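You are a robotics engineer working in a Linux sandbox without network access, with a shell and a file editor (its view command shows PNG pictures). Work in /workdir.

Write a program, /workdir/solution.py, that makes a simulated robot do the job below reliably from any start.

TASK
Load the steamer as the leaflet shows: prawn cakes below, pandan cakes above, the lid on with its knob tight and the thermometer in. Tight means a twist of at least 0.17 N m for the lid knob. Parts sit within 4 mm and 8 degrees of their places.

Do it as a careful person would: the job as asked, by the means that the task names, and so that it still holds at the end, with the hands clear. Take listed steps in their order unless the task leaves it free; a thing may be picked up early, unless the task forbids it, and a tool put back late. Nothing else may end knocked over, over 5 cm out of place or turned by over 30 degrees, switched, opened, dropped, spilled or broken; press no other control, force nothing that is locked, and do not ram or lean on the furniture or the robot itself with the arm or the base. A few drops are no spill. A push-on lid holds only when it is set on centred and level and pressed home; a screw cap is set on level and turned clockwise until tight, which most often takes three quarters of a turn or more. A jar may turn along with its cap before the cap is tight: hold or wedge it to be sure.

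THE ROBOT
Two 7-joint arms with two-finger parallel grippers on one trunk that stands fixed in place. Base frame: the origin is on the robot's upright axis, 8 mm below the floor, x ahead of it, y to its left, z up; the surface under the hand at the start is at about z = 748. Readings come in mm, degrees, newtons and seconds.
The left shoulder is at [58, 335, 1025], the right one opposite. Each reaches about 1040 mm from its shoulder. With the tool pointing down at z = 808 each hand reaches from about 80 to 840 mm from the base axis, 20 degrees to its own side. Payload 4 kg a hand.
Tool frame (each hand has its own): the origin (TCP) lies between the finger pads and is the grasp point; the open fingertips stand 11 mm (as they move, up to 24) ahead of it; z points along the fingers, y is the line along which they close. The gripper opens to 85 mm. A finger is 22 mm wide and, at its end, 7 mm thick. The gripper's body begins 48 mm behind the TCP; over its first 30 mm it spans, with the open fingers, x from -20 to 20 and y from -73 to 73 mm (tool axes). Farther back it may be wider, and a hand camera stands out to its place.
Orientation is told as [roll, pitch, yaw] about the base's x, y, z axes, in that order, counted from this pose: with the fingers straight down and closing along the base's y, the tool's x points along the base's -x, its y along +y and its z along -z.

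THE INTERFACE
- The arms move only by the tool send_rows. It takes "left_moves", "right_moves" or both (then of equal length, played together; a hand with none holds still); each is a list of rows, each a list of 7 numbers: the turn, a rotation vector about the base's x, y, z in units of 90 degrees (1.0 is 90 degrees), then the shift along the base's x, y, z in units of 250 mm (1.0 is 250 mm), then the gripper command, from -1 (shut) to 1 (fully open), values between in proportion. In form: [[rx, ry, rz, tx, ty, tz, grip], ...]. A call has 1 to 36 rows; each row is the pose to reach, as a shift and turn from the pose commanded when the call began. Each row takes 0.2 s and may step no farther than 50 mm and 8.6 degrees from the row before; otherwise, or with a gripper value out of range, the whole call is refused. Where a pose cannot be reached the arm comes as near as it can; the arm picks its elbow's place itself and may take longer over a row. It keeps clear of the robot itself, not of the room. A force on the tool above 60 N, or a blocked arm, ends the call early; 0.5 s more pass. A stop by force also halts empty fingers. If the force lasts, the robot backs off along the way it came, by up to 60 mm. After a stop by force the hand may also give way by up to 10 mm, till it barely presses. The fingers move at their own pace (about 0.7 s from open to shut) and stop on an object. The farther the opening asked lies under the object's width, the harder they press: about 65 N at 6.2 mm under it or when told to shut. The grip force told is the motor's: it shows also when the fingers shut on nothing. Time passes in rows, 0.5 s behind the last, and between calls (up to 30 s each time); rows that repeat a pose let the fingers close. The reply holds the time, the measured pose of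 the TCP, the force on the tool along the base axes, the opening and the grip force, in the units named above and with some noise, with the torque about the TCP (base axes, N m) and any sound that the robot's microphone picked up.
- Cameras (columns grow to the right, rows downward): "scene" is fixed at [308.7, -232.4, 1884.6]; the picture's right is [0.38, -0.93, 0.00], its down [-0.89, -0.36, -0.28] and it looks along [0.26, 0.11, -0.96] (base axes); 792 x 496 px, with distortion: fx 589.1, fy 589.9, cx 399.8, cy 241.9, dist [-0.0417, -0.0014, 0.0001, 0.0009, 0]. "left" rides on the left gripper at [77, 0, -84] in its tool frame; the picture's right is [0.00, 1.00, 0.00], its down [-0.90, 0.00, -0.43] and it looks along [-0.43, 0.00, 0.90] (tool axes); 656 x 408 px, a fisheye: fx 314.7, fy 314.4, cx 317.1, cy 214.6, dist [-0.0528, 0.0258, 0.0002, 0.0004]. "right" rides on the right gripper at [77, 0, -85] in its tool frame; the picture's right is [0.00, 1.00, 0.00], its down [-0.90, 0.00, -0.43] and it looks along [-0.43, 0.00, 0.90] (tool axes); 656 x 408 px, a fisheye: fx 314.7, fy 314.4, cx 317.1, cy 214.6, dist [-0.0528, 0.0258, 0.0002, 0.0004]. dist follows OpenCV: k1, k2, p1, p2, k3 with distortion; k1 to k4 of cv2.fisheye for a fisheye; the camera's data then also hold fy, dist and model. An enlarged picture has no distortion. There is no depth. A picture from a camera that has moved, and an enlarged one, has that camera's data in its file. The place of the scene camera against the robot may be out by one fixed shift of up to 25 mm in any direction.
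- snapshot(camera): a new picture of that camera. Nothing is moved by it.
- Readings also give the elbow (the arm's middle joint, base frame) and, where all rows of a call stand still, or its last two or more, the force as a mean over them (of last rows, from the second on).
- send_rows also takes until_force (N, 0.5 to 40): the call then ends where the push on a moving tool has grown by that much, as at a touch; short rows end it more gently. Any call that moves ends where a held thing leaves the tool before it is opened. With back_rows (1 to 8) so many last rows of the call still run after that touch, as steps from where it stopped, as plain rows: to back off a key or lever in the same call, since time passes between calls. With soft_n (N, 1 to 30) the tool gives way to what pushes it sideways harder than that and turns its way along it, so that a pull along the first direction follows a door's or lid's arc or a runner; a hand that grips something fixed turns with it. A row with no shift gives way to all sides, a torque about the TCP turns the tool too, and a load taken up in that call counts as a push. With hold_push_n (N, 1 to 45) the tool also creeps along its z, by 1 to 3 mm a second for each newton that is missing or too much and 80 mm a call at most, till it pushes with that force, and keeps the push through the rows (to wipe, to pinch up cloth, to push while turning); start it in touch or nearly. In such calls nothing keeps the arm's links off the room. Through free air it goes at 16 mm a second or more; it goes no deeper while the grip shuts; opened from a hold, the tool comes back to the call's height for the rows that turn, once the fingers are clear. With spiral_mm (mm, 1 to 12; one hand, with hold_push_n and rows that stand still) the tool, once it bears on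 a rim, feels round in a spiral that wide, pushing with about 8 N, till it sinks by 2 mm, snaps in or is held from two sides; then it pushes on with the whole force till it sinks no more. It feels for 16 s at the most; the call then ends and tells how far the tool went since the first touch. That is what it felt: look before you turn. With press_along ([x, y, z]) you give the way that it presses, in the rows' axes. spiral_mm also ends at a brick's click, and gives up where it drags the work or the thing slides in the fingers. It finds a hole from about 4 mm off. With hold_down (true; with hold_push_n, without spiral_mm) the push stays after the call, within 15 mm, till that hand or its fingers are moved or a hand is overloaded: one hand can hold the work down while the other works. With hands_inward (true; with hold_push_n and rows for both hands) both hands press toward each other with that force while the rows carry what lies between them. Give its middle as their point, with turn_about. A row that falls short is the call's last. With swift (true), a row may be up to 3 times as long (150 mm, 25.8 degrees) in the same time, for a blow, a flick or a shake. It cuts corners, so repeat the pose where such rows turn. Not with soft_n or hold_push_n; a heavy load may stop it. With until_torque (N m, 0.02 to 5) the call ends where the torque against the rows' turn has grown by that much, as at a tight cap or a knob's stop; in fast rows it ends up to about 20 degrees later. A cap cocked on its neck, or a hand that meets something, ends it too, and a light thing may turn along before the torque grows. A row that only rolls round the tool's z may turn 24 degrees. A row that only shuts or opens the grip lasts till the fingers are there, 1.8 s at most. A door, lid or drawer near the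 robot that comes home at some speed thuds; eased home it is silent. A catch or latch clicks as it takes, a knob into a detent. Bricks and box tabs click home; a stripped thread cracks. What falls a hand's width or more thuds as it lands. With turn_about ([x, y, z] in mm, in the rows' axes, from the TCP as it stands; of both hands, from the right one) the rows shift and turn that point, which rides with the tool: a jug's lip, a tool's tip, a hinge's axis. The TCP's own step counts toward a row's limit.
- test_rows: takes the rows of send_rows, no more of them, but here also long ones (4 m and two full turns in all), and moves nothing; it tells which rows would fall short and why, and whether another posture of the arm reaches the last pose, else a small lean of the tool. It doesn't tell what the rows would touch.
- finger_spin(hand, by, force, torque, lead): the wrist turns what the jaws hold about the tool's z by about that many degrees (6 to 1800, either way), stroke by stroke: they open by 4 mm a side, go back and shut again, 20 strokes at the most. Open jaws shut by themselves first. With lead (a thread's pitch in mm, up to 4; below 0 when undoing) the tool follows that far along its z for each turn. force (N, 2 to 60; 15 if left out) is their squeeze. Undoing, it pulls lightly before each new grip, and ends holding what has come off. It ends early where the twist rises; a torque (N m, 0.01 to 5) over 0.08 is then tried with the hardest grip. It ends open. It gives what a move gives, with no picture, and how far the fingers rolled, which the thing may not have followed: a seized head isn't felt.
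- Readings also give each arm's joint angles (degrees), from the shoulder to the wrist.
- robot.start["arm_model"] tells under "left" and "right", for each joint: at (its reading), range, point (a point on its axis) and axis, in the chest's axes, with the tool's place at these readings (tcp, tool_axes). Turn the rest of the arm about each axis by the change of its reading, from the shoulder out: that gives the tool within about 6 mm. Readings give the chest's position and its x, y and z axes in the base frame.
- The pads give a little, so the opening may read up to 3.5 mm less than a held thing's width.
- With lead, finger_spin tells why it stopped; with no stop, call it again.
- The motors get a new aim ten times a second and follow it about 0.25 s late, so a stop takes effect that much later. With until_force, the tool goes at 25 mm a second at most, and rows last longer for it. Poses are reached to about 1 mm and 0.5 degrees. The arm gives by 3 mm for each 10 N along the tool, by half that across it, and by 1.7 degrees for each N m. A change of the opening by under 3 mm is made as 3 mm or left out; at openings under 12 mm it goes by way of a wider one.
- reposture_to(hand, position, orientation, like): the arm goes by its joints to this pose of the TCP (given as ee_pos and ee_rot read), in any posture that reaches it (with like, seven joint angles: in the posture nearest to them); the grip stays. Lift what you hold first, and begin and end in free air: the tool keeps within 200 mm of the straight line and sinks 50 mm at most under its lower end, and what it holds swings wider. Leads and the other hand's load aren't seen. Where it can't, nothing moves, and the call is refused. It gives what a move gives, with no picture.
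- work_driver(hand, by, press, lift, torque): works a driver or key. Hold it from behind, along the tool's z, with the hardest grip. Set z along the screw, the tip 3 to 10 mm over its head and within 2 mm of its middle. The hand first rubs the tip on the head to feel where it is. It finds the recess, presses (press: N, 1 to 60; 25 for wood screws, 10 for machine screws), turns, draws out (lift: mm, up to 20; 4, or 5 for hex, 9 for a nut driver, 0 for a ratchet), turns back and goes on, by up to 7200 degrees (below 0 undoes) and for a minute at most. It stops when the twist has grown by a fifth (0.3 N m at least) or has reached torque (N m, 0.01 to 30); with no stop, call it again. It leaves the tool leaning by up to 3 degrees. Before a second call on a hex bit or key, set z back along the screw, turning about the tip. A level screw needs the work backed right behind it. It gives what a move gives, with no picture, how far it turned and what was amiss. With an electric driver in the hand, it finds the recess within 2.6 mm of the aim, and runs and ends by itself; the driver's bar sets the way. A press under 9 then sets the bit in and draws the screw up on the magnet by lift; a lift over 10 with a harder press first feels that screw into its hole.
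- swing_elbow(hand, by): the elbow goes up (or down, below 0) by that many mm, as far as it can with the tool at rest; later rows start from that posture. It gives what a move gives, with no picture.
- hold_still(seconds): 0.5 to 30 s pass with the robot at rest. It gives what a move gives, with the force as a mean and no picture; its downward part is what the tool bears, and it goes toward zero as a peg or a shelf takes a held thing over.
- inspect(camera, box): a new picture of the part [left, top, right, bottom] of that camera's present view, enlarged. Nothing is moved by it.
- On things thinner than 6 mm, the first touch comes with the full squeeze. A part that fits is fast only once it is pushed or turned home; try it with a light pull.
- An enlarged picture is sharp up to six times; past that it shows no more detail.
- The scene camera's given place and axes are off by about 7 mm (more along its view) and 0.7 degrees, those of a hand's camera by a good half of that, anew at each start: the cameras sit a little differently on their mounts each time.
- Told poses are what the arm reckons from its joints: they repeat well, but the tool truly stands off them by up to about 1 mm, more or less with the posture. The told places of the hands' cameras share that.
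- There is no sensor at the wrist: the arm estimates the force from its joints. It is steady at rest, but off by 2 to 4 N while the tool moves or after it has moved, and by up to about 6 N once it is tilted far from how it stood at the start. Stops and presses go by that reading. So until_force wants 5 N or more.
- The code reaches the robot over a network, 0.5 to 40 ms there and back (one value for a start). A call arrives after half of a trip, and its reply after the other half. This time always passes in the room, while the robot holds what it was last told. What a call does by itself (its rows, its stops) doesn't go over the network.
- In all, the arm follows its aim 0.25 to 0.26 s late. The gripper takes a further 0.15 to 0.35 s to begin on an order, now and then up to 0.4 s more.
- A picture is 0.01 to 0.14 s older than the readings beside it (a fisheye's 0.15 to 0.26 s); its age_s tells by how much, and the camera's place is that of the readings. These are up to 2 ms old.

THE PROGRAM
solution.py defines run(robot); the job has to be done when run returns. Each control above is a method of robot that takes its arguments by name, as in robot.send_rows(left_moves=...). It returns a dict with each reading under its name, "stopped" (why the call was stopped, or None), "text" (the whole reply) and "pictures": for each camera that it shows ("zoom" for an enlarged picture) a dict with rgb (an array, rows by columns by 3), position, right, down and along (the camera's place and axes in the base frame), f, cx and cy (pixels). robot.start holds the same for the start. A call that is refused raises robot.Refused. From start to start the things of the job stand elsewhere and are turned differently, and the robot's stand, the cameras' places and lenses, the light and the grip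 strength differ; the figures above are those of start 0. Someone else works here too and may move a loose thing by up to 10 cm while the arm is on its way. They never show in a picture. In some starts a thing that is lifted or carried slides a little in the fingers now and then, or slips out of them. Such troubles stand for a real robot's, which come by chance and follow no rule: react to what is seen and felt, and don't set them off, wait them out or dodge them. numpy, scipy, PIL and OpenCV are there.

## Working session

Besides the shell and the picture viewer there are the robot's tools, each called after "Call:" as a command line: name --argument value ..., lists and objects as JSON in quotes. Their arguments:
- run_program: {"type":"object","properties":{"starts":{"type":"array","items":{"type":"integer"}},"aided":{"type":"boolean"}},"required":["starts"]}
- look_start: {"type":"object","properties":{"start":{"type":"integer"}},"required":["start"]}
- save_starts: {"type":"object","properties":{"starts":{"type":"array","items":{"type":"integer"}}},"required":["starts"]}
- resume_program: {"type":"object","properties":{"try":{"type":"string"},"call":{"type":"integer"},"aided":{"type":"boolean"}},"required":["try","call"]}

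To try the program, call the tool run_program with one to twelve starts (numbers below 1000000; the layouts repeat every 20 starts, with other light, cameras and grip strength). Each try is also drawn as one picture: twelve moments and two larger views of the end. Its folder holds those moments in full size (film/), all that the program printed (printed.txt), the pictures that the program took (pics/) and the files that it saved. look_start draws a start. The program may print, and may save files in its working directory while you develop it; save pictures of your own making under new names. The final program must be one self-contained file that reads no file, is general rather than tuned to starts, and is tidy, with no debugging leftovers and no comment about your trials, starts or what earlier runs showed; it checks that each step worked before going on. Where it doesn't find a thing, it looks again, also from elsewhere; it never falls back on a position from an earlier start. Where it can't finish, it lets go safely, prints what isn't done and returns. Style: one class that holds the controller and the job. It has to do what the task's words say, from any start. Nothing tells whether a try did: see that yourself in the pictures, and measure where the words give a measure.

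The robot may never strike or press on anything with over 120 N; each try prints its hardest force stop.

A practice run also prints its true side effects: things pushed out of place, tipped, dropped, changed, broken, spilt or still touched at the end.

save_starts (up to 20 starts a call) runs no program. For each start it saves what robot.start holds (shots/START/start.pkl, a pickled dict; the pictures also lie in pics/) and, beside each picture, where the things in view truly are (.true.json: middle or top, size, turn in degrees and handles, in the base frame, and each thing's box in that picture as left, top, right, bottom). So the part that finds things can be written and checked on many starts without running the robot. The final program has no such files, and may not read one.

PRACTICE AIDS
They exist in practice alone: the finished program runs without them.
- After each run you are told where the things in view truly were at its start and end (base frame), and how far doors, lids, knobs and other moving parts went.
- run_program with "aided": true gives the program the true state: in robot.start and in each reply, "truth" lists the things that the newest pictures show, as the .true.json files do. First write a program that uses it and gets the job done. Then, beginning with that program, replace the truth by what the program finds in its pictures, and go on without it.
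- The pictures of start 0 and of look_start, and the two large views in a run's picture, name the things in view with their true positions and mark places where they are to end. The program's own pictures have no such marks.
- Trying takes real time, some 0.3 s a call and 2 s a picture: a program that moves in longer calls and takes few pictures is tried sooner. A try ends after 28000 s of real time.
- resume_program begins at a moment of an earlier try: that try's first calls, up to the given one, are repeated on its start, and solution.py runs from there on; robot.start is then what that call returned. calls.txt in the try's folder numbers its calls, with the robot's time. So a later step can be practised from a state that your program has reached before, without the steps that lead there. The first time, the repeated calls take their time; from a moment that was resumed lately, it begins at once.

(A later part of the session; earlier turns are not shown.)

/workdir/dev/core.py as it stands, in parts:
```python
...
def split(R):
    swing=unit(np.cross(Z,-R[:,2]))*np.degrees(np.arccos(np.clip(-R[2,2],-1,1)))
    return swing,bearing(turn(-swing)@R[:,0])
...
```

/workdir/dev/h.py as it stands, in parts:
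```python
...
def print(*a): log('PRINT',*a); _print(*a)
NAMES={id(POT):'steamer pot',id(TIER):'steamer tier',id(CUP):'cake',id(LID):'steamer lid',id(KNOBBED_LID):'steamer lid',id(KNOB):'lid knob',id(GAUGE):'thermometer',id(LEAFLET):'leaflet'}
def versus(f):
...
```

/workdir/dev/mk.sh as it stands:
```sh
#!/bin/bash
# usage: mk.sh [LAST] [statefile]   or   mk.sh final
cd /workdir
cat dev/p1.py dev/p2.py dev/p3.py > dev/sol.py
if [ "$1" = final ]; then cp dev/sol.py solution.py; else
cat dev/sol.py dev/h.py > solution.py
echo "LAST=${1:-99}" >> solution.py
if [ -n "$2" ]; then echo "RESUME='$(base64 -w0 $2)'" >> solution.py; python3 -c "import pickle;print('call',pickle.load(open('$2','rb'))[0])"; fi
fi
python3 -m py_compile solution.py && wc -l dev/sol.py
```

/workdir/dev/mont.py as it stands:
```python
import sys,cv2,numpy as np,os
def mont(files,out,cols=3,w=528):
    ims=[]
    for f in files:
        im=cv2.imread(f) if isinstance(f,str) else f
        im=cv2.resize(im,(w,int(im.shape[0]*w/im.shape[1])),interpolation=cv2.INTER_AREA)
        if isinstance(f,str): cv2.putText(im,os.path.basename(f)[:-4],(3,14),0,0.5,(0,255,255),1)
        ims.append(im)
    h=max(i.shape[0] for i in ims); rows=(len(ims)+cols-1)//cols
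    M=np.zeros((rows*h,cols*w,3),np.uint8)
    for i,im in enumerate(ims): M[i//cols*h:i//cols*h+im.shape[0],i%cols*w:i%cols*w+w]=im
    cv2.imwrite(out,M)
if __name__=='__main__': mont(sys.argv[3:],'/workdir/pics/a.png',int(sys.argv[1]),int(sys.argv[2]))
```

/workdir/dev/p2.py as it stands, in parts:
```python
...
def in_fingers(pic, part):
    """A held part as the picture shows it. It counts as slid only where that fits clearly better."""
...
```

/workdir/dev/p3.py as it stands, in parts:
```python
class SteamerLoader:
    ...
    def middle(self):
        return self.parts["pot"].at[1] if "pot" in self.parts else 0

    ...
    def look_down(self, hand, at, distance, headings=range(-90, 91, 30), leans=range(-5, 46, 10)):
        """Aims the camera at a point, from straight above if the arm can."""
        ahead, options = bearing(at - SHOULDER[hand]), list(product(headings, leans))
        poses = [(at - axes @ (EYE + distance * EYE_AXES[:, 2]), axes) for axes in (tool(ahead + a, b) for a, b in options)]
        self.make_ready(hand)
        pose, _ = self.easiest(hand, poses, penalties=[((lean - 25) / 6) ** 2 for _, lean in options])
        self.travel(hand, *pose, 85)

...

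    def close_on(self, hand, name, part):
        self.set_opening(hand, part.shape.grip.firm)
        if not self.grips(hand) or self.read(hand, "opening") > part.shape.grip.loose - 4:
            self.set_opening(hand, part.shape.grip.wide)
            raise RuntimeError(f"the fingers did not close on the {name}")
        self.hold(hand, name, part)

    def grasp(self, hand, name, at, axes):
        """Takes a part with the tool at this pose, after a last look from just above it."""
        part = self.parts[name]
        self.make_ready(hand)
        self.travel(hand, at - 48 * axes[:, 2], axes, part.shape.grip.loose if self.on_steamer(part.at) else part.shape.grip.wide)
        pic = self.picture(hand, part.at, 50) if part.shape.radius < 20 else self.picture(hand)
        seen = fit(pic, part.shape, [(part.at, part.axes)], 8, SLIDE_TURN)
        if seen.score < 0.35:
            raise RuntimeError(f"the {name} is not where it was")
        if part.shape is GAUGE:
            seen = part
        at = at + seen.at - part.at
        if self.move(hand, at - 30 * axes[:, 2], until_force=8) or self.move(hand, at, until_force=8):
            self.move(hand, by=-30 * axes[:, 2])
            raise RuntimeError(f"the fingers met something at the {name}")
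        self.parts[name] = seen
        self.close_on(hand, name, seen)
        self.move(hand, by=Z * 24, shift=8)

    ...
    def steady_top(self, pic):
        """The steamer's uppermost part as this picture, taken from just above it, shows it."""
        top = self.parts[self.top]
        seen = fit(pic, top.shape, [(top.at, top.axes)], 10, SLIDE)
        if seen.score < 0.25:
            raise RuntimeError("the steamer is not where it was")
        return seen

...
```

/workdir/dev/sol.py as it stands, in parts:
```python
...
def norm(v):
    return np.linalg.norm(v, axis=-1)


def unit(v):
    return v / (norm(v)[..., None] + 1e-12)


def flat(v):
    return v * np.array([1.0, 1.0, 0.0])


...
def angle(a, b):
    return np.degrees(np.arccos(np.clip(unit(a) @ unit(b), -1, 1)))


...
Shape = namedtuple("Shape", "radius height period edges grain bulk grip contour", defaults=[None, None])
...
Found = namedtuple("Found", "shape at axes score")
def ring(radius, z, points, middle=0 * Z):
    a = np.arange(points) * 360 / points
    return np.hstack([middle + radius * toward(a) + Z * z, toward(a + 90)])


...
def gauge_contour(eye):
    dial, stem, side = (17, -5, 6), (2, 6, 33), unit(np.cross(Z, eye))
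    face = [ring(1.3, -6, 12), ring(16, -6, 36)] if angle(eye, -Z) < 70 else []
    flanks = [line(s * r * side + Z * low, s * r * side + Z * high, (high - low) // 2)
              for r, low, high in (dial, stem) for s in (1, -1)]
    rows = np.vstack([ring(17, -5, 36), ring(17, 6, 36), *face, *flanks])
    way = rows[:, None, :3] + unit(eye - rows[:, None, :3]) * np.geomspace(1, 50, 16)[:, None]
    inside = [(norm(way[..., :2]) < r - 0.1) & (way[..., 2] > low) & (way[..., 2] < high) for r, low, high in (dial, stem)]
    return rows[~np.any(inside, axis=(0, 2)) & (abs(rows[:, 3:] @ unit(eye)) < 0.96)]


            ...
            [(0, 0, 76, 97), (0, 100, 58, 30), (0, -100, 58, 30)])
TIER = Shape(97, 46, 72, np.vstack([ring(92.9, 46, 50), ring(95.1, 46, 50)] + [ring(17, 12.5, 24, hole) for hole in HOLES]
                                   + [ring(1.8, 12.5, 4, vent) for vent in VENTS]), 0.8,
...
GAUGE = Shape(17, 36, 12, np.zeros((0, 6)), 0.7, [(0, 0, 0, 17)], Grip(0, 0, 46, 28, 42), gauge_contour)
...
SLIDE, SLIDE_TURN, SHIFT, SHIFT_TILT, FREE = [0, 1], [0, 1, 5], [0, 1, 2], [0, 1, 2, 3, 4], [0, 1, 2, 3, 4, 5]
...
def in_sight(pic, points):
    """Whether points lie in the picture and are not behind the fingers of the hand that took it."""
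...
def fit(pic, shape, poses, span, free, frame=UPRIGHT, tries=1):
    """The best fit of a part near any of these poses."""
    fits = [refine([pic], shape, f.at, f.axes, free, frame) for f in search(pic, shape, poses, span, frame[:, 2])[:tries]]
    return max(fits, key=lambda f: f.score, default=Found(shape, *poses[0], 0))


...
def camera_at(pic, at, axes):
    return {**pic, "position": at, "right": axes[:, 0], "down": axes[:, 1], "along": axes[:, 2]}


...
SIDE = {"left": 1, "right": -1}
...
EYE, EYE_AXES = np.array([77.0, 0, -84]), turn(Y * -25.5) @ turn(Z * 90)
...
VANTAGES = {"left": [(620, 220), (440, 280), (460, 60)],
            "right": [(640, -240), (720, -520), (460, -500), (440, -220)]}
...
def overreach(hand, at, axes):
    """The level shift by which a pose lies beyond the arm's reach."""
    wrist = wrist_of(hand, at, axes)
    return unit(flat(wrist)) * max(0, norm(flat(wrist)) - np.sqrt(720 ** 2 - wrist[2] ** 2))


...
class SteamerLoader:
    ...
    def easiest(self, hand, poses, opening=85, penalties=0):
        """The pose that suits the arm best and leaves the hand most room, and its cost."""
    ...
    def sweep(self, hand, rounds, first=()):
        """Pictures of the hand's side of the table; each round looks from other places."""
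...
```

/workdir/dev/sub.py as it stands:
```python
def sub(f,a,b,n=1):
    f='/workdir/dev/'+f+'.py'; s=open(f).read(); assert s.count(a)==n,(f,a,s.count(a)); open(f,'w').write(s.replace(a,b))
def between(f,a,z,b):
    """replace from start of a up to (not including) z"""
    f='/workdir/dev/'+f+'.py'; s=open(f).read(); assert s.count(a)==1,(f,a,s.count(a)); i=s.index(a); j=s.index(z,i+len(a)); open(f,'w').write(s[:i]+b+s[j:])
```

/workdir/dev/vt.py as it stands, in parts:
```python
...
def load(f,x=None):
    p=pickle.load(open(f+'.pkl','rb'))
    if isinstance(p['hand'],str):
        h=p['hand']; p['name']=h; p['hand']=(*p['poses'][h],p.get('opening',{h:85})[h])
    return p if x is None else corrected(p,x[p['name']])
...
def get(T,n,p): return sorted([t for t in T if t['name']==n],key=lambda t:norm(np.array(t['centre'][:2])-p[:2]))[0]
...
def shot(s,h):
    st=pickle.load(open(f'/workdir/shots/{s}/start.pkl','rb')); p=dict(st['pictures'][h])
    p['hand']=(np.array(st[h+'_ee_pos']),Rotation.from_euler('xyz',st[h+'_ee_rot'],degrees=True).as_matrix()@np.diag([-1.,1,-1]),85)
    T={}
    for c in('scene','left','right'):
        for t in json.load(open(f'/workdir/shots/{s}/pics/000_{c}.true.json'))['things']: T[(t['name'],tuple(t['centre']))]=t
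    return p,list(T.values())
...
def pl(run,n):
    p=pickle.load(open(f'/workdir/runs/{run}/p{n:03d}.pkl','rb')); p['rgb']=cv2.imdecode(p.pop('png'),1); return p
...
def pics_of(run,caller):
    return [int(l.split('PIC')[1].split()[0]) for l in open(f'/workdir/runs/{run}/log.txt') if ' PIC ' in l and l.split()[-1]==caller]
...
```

View /workdir/pics/a.png

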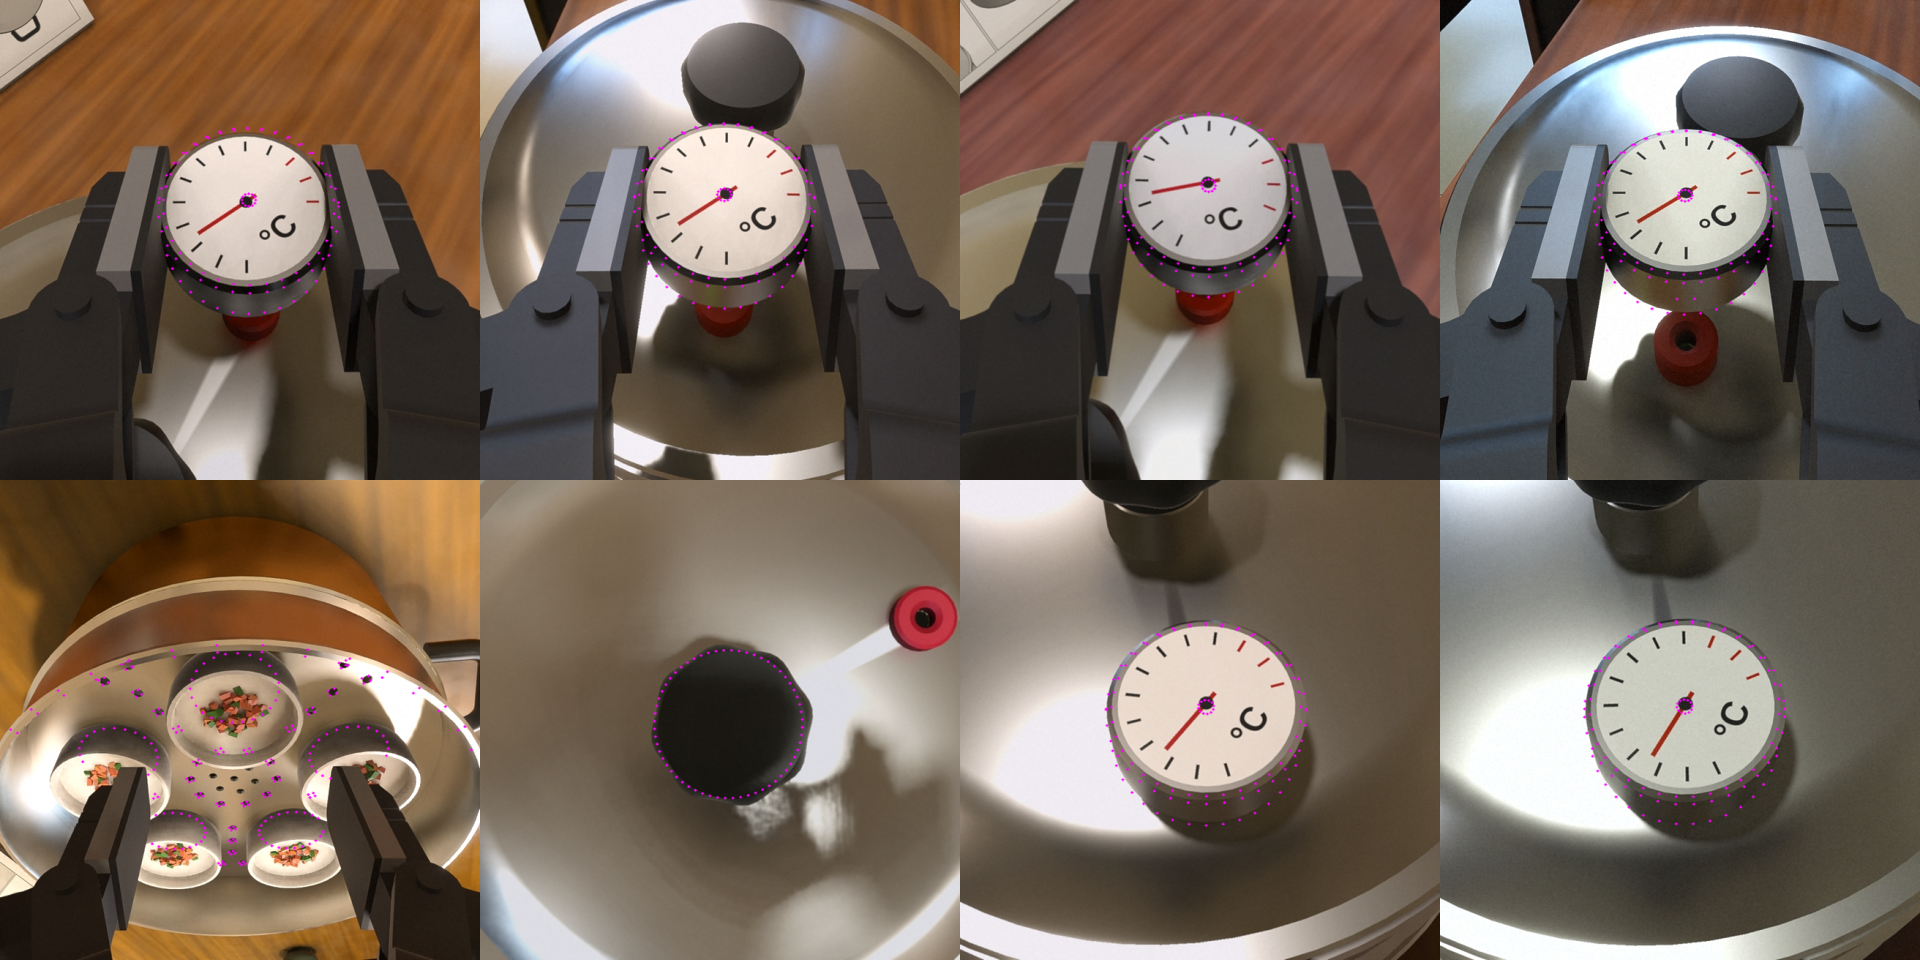

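```bash
cd /workdir/dev; cat > u7.py <<'E'
from vt import *
import sol
base=pl('026_start10',pics_of('026_start10','sweep')[0])
class R: start=pickle.load(open('/workdir/shots/10/start.pkl','rb'))
class F(SteamerLoader):
    def make_ready(s,h): pass
    def travel(s,h,at,axes,o=None): s.p=(at-overreach(h,at,axes),axes)
    def picture(s,h):
        at,axes=s.p; return dict(camera_at(base,at+axes@EYE,axes@EYE_AXES),hand=(at,axes,85),cost=s.easiest(h,[s.p])[1])
f=F(R); 
xs=np.arange(900,190,-50); ys=np.arange(700,-850,-25); P=np.array([[x,y,f.table+26] for x in xs for y in ys])
N=np.zeros((2,len(P)),int)
for h in SIDE:
    for k,p in enumerate(f.sweep(h,3)):
        ok=(unit(p['position']-P)@Z>np.cos(np.radians(47)))&np.all([in_sight(p,P+r) for r in ring(20,0,12)[:,:3]],0)
        N[int(k>=len(VANTAGES[h]))]+=ok; print(h[0],round(p['cost']),end=' ')
print()
cups=[t['centre'] for s in range(20) for t in shot(s,'right')[1] if 'cake' in t['name'] or t['name'] in('thermometer','lid knob')]
C=np.zeros(len(P),int); C[cdist(np.array(cups)[:,:2],P[:,:2]).argmin(1)]=1
for r,x in enumerate(xs):
    print(x,*[''.join(str(min(v,9)) if v else '.' for v in M.reshape(len(xs),-1)[r]) for M in(C,*N)],sep='  ')
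E
python3 u7.py
```

```text
l 0 l 5 l 1 l 92 l 1 l 1 l 3 l 10 l 1 r 1 r 0 r 0 r 1 r 1 r 1 r 3 r 3 r 1 r 0 r 7 r 3 
900  ........................................1.....................  .......1111111111.........111111111222222222222222111111111111  ..............111222222222232232223334444444322333323322211111
850  ...........................................11.................  ......11111111122221111111222222221222222222222222211111111111  ...............23333333333232333344444444444444343344444333321
800  ..........1............................11.1....1..1...........  ......11111122222222122233333333334322233333232222221111111111  ..........2224444444444333223233445444444444444444344444333332
750  ............11............................1.1111..............  .....111112222222222222333333333334222333344443322222111111111  ........122344555454444333333323334455555555344444334444433333
700  ...........1...1....1.....1..............1..111.1.............  .....111122222222222232333333333333212233333444443222211111111  ........222344455665555434333332223565566555444444334444433333
650  ...........1.11.............................1....11....1......  .....111222222222222223333333333344333333333444444333321111111  .......1233344445556655555544443223556555665565445333334333333
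600  .......1111111...1........1.....................1..1...1......  .......1221111122222223444444444444233333332333433221111122222  .......1144444455566777655544455555677666676556555533334333333
550  ........11111111.1..11...........1.....1........1.............  ............11122222244544344433334333333332233333211111111111  .......1233333446667888777764444466666666656555554433444444332
500  ..........111.1111111.11..1......1.111111.............1.......  .............1222233344333323333332333332322223322111111111111  .......1233333456677888877775555666665555565655434443323344442
450  .......111.11111111111111.1....1.11.111111....................  .........11111123333334333333322222212222111112221111111111111  ........123223555567788887776556656765565555433233333222223222
400  .........111111.11.111111.1.11..1.11.1111.1...................  ........111111123333222333333333222221111121111111111111111111  ........11.111355556667778766555444554433333332233333322222221
350  .....1...1111111111111...1........11.1.....1.......1..........  .........1111111111222223333332223222211112111111111...1111111  ..............22222233346665555543343323333322333333332222222.
300  ..........1........1..1.........1..1...1......................  ..........11111111..1111113332222122222111221111111.....1111..  .............112222223334565443443321223433223333222322222211.
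250  ..............................................................  ............111......1111122222111222222111..11111............  .............111112222123333433432111112322223332221122221111.
200  ..............................................................  .....................1111222111111111111......................  ...............111111....112221.111111111122333221111111111...
```

```bash
cd /workdir/dev; cat > ed.py <<'E'
from sub import *
between('p2','VANTAGES = {','\n\n\ndef tool','''# Spots to look down on (x, and y from the pot toward the hand's side), with the camera's heading toward that side.
VANTAGES = {"left": [(650, 260, 0), (440, 290, 80), (400, 100, 0)],
            "right": [(660, 240, 0), (720, 480, 0), (440, 470, 80), (400, 220, 0)]}''')
between('p3','''        spots = [(spot, 0) for spot in first]''','    def hidden','''        changes = np.array([(0, 0, 0), (70, 50, -45), (-60, -40, 30)])[:rounds]
        views = [(change + view) * [1, SIDE[hand], SIDE[hand]] + Y * self.middle() for change in changes for view in VANTAGES[hand]]
        for x, y, heading in [(*spot[:2], 0) for spot in first] + views:
            self.look_down(hand, np.array([x, y, self.table]), 390, [heading, heading - 45 * SIDE[hand]])
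            yield self.picture(hand)

''')
E
python3 ed.py; ./mk.sh; sed -i "s/^cups=.*/cups=[np.array(t['centre'])-Y*get(shot(s,'right')[1],'steamer pot',X)['centre'][1] for s in range(20) for t in shot(s,'right')[1] if 'cake' in t['name'] or t['name'] in('thermometer','lid knob')]/; s/print(h\[0\],round(p\['cost'\]),end=' ')/print(h[0],round(p['cost']),round(bearing(p['hand'][1][:,0])),end='; ')/" u7.py; python3 u7.py
```

```text
1243 dev/sol.py
l 2 -52; l 5 73; l 0 -34; l 102 -92; l 126 36; l 3 -114; l 0 -27; l 13 95; l 1 -59; r 0 9; r 0 -12; r 4 -99; r 8 19; r 1 49; r 2 30; r 1 -57; r 4 99; r 2 -16; r 0 5; r 13 -126; r 0 44; 
900  ..........................................1...................  .........11111111111111...111111112222222222222222111111111111  .........11111122221111111211112223323333333334444333222222111
850  .........................................11.1.................  .........11111111111111111111111122222222222222222221111111111  ........1111111222222111221112223333555544444444433333222222..
800  ............1..........................1..1.1111..............  .........11111111223321221111111222222222222223333322111111111  .......111122222222222233223332444445555555554444433333111111.
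750  ...........11.............................111....1............  ...........112222333333322211111222222222222334333333211111111  ......1111122444444433435455655555445556655555444443333111111.
700  ...........1.111..........1..............11.11..1.............  .........11112233333333332222111111122211223334433333322111111  ......11133444444444445576666656666766666555555444454442111111
650  ........1.111.............................111...1..1..........  .......1112222333333334333322221111112222223324443332222221111  .......2333444444444555566777676667777665544444344554443311111
600  .........1.1.1...1....1.....................1...1.1...........  ......11122223333333222333333222222222222222222333211111222111  .....122222334455566555556565556677766454453344334432323222...
550  .........11111.1.11..1............1.1.1.........1.............  .....1111122233333332334444444332232222222323333331111111111..  ....11222222235556654444434555587666344433444443344322222222..
500  .........11.11111111.11...........11.1111........1............  ....11111112233333222433333333333323322233222332221111111111..  ....1122222223555555444344345667766433443345555554332222222221
450  ........111111111111111..1........11111.......................  ....11111111122111122344333333332222223442222222221111111111..  ...11112222223355555544444345666764333433433345433322222222221
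400  ........1111111111.1111..111....1.1.1111......................  ....11111111111111122344433322222222222222211111211111111111..  ...11112222212333355344454454555544422234333332222222222222221
350  .........111.1.111.11.1..1....1...11...1...........1..........  ....11111111111112222223222222222222222221111111111111111111..  ...11111221111222234344444433443333332224422222111112222222211
300  ..........1.......11..1....1..1...1...........................  .....111111111111111111122222211112222211111.11111111111111...  ....1111211111111333444443333433333333322211111111112222211111
250  ..............................................................  ......1111111111..11111111111.1111222211111111111111111111....  .....1..11111112223323333333343333333333322211111111222211111.
200  ..............................................................  .......1111111111...11111......1111111111111111111111111......  .......111111122222332233322333322334333332211111111121111....
```

```bash
cd /workdir/dev; cat > ed.py <<'E'
from sub import *
sub('p1','[ring(1.3, -6, 12), ring(16, -6, 36)]','[ring(1.3, -7, 12), ring(14.75, -6, 48), ring(16, -6, 36)]')
sub('p1','''TIER = Shape(97, 46, 72, np.vstack([ring(92.9, 46, 50), ring(95.1, 46, 50)] + [ring''','''TIER_RIM = Shape(97, 46, 12, np.vstack([ring(92.9, 46, 50), ring(95.1, 46, 50)]), 0.8, [])
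TIER = Shape(97, 46, 72, np.vstack([TIER_RIM.edges] + [ring''')
sub('p3','''        seen = fit(pic, top.shape, [(top.at''','''        seen = fit(pic, TIER_RIM if top.shape is TIER else top.shape, [(top.at''')
sub('p3','''        self.parts[name] = seen
        self.close_on''','''        self.close_on''')
sub('p3','''    def close_on(self, hand, name, part):
''','''    def close_on(self, hand, name, part):
        self.parts[name] = part
''')
sub('h',"id(TIER):'steamer tier',","id(TIER):'steamer tier',id(TIER_RIM):'steamer tier',")
E
python3 ed.py; ./mk.sh; cat > u6.py <<'E'
from vt import *
from multiprocessing import Pool
def tier(a):
    p=pl(*a); t=min([t for t in p['truth'] if t['name']=='steamer tier'],key=lambda t:norm(t['centre']-p['top'][0]-23*Z))
    f,g=[fit(p,s,[p['top']],10,SLIDE) for s in(TIER,TIER_RIM)]
    return p.get('model')=='fisheye',f.score,norm(flat(f.at-t['centre'])),g.score,norm(flat(g.at-t['centre'])),norm(f.at-g.at)
def gauge(a):
    p=pl(*a); t=[t for t in p['truth'] if t['name']=='thermometer']
    if not t or norm(t[0]['centre']-p['held'][0])>40: return
    f=in_fingers(p,Found(GAUGE,*p['held'],1))
    return *(f.at+15*f.axes[:,2]-t[0]['centre']),angle(f.axes[:,2],-Z),t[0]['tilt'],f.score,*((f.at+36*f.axes[:,2]-p['held'][0]-36*p['held'][1][:,2])@p['hand'][1])
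runs=[d.split('/')[-1] for d in sorted(glob.glob('/workdir/runs/02[56]*'))]
P=Pool(2); R=np.array(P.map(tier,[(r,n) for r in runs for n in pics_of(r,'load_cake')]))
for k in(1,0): print(np.percentile(R[R[:,0]==k][:,1:],[0,10,50,90,100],axis=0).T)
print(np.array([r for r in P.map(gauge,[(r,n) for r in runs for n in pics_of(r,'regard')[-6:]]) if r]).round(1).T)
E
OMP_NUM_THREADS=1 python3 u6.py
```

```text
1244 dev/sol.py
[[0.35 0.39 0.62 0.81 0.9 ]
 [0.14 0.32 0.76 1.39 1.95]
 [0.48 0.65 0.74 0.84 0.93]
 [0.09 0.44 0.92 2.02 4.61]
 [0.05 0.1  0.3  1.63 3.78]]
[[0.24 0.51 0.64 0.78 0.83]
 [0.04 0.26 0.92 1.51 2.14]
 [0.   0.31 0.39 0.52 0.63]
 [0.1  0.33 1.11 2.3  3.64]
 [0.05 0.1  0.37 2.12 3.53]]
[[-0.6  1.3  1.8 -0.3 -0.3  0.2  0.4 -0.9  1.   0.4 -0.6  1.2 -0.5 -0.5 -0.7 -0.5  0.1  0.6 -0.3  0.6]
 [ 0.4 -0.7 -0.4  0.4  0.1 -1.  -1.5 -1.1 -1.5 -0.3  0.2  0.4 -0.5 -0.1  0.1 -0.1 -0.5  0.8  0.  -2. ]
 [ 0.8  0.7 -0.9 -0.7 -1.8  0.1  0.3  0.5 -0.3  1.9  0.6  0.8  0.7  0.8  0.9  1.5  0.5  0.   0.4 -0.3]
 [ 0.9  0.3  0.5  1.2  0.6  0.4  0.7  0.2  0.2  0.2  0.5  0.4  0.3  3.1  0.3  0.2  1.5  0.7  0.3  1.4]
 [ 0.   2.   1.   0.   0.   0.   0.   0.   0.   1.   1.   1.   1.   3.   1.   1.   2.   1.   1.   0. ]
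 [ 0.8  0.8  0.8  0.7  0.7  0.7  0.8  0.8  0.8  0.8  0.8  0.8  0.8  0.8  0.8  0.8  0.8  0.8  0.8  0.8]
 [-0.8 -0.2 -0.6 -2.3 -2.2 -0.6 -0.8 -0.  -0.4  1.6  0.7  0.2  0.4 -2.2  0.8  0.8 -0.3 -0.4  0.1 -0.5]
 [-0.2 -0.   1.4  0.5 -0.   0.2  0.6 -1.2  1.  -0.2  0.2 -0.1  0.2 -0.7  0.3 -0.5 -0.5  0.5  0.2 -0.1]
 [ 0.8  0.7  0.9  0.5  0.9  0.3  0.4 -0.5  0.1 -0.7  0.3  0.1 -0.5 -2.5 -0.7 -1.  -1.8 -0.   0.7 -0.1]]
```

```bash
cd /workdir/dev; cat > ed.py <<'E'
from sub import *
sub('p1','''TIER_RIM = Shape(97, 46, 12, np.vstack([ring(92.9, 46, 50), ring(95.1, 46, 50)]), 0.8, [])
TIER = Shape(97, 46, 72, np.vstack([TIER_RIM.edges] + [ring''','''TIER = Shape(97, 46, 72, np.vstack([ring(92.9, 46, 50), ring(95.1, 46, 50)] + [ring''')
sub('p3','''        seen = fit(pic, TIER_RIM if top.shape is TIER else top.shape, [(top.at''','''        seen = fit(pic, top.shape, [(top.at''')
sub('p3','if seen.score < 0.25:','if seen.score < 0.2:')
sub('h',"id(TIER):'steamer tier',id(TIER_RIM):'steamer tier',","id(TIER):'steamer tier',")
E
python3 ed.py; ./mk.sh; cd ..; grep -h "fit set_knob.*score 0.[345]" runs/02[3-6]*/log.txt | cut -c16-; grep -h "fit cup_near" runs/026*/log.txt | awk 'NR%2==0' | sed -E 's/.* tilt ([0-9.]+) score ([0-9.]+).*ttilt/\1 \2/' | sort -n | tr '\n' ';'; echo; echo;  grep -h "fit in_fingers cake" runs/026*/log.txt | awk 'NR%2==0' | sed -E 's/.* tilt ([0-9.]+) score ([0-9.]+) ERR (.*) yaw.*ttilt/\1 \2 \3/; s/ +/ /g' | sort -n | tail -12; grep -h -A1 "move<seat.*TOUCH\|move<seat.*stopped" runs/026*/log.txt | grep -c "move<seat"
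```

```text
1243 dev/sol.py
     fit set_knob lid knob [536.1  25.8 933.4] yaw 0.0 tilt 0.0 score 0.39
     fit set_knob lid knob [ 450.5 -112.3  933.9] yaw 0.0 tilt 0.0 score 0.46 ERR [-196.5  402.7  188.9] yaw 0.0 ttilt 0
     fit set_knob lid knob [ 451.  -114.2  934.1] yaw 0.0 tilt 0.0 score 0.42 ERR [-196.   400.8  189.1] yaw 0.0 ttilt 0
     fit set_knob lid knob [ 523.9 -107.6  928. ] yaw 0.0 tilt 0.0 score 0.54 ERR [-0.1 -0.6 -0. ] yaw 0.0 ttilt 0
0.0 0.84 0;0.0 0.90 0;0.1 0.78 0;0.1 0.85 0;0.2 0.76 0;0.2 0.80 0;0.2 0.80 0;0.2 0.82 0;0.2 0.82 0;0.2 0.84 0;0.2 0.84 0;0.2 0.85 0;0.2 0.87 0;0.2 0.93 0;0.3 0.79 0;0.3 0.83 0;0.3 0.84 0;0.3 0.86 0;0.3 0.86 0;0.3 0.86 0;0.3 0.87 0;0.3 0.87 0;0.3 0.87 0;0.3 0.92 0;0.4 0.69 0;0.4 0.75 0;0.4 0.81 0;0.4 0.83 0;0.4 0.83 0;0.4 0.84 0;0.4 0.84 0;0.4 0.86 0;0.4 0.87 0;0.4 0.88 0;0.4 0.88 0;0.4 0.90 0;0.4 0.90 0;0.4 0.90 0;0.4 0.91 0;0.4 0.91 0;0.4 0.94 0;0.5 0.74 0;0.5 0.76 0;0.5 0.77 0;0.5 0.79 0;0.5 0.79 0;0.5 0.80 0;0.5 0.83 0;0.5 0.85 0;0.5 0.85 0;0.5 0.86 0;0.5 0.86 0;0.5 0.87 0;0.5 0.87 0;0.5 0.89 0;0.5 0.89 0;0.5 0.90 0;0.5 0.91 0;0.5 0.92 0;0.6 0.71 0;0.6 0.76 0;0.6 0.79 0;0.6 0.80 0;0.6 0.83 0;0.6 0.85 0;0.7 0.81 0;0.7 0.81 0;0.7 0.82 0;0.7 0.88 0;1.2 0.75 0;1.2 0.78 0;1.4 0.75 0;1.7 0.81 0;6.5 0.78 0;

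0.5 0.72 [-0.4 -0.8 1.1] 0
0.5 0.75 [ 1.1 0.3 -0.1] 0
0.5 0.75 [-0.5 0.1 2.3] 0
0.5 0.81 [ 0.6 -0.3 0. ] 0
0.5 0.82 [-0.9 -0.2 -0.3] 0
0.6 0.73 [-0. -0.5 -0.4] 0
0.6 0.79 [-0.6 -0.3 1.9] 0
0.6 0.80 [-1. 0.4 -0.3] 0
0.6 0.82 [ 0.3 -0.1 0.4] 0
0.6 0.88 [-1. -0.3 2.1] 0
0.7 0.79 [-0.3 -1.7 1.9] 0
9.1 0.57 [-2.5 -3.4 -1.5] 0
103
```

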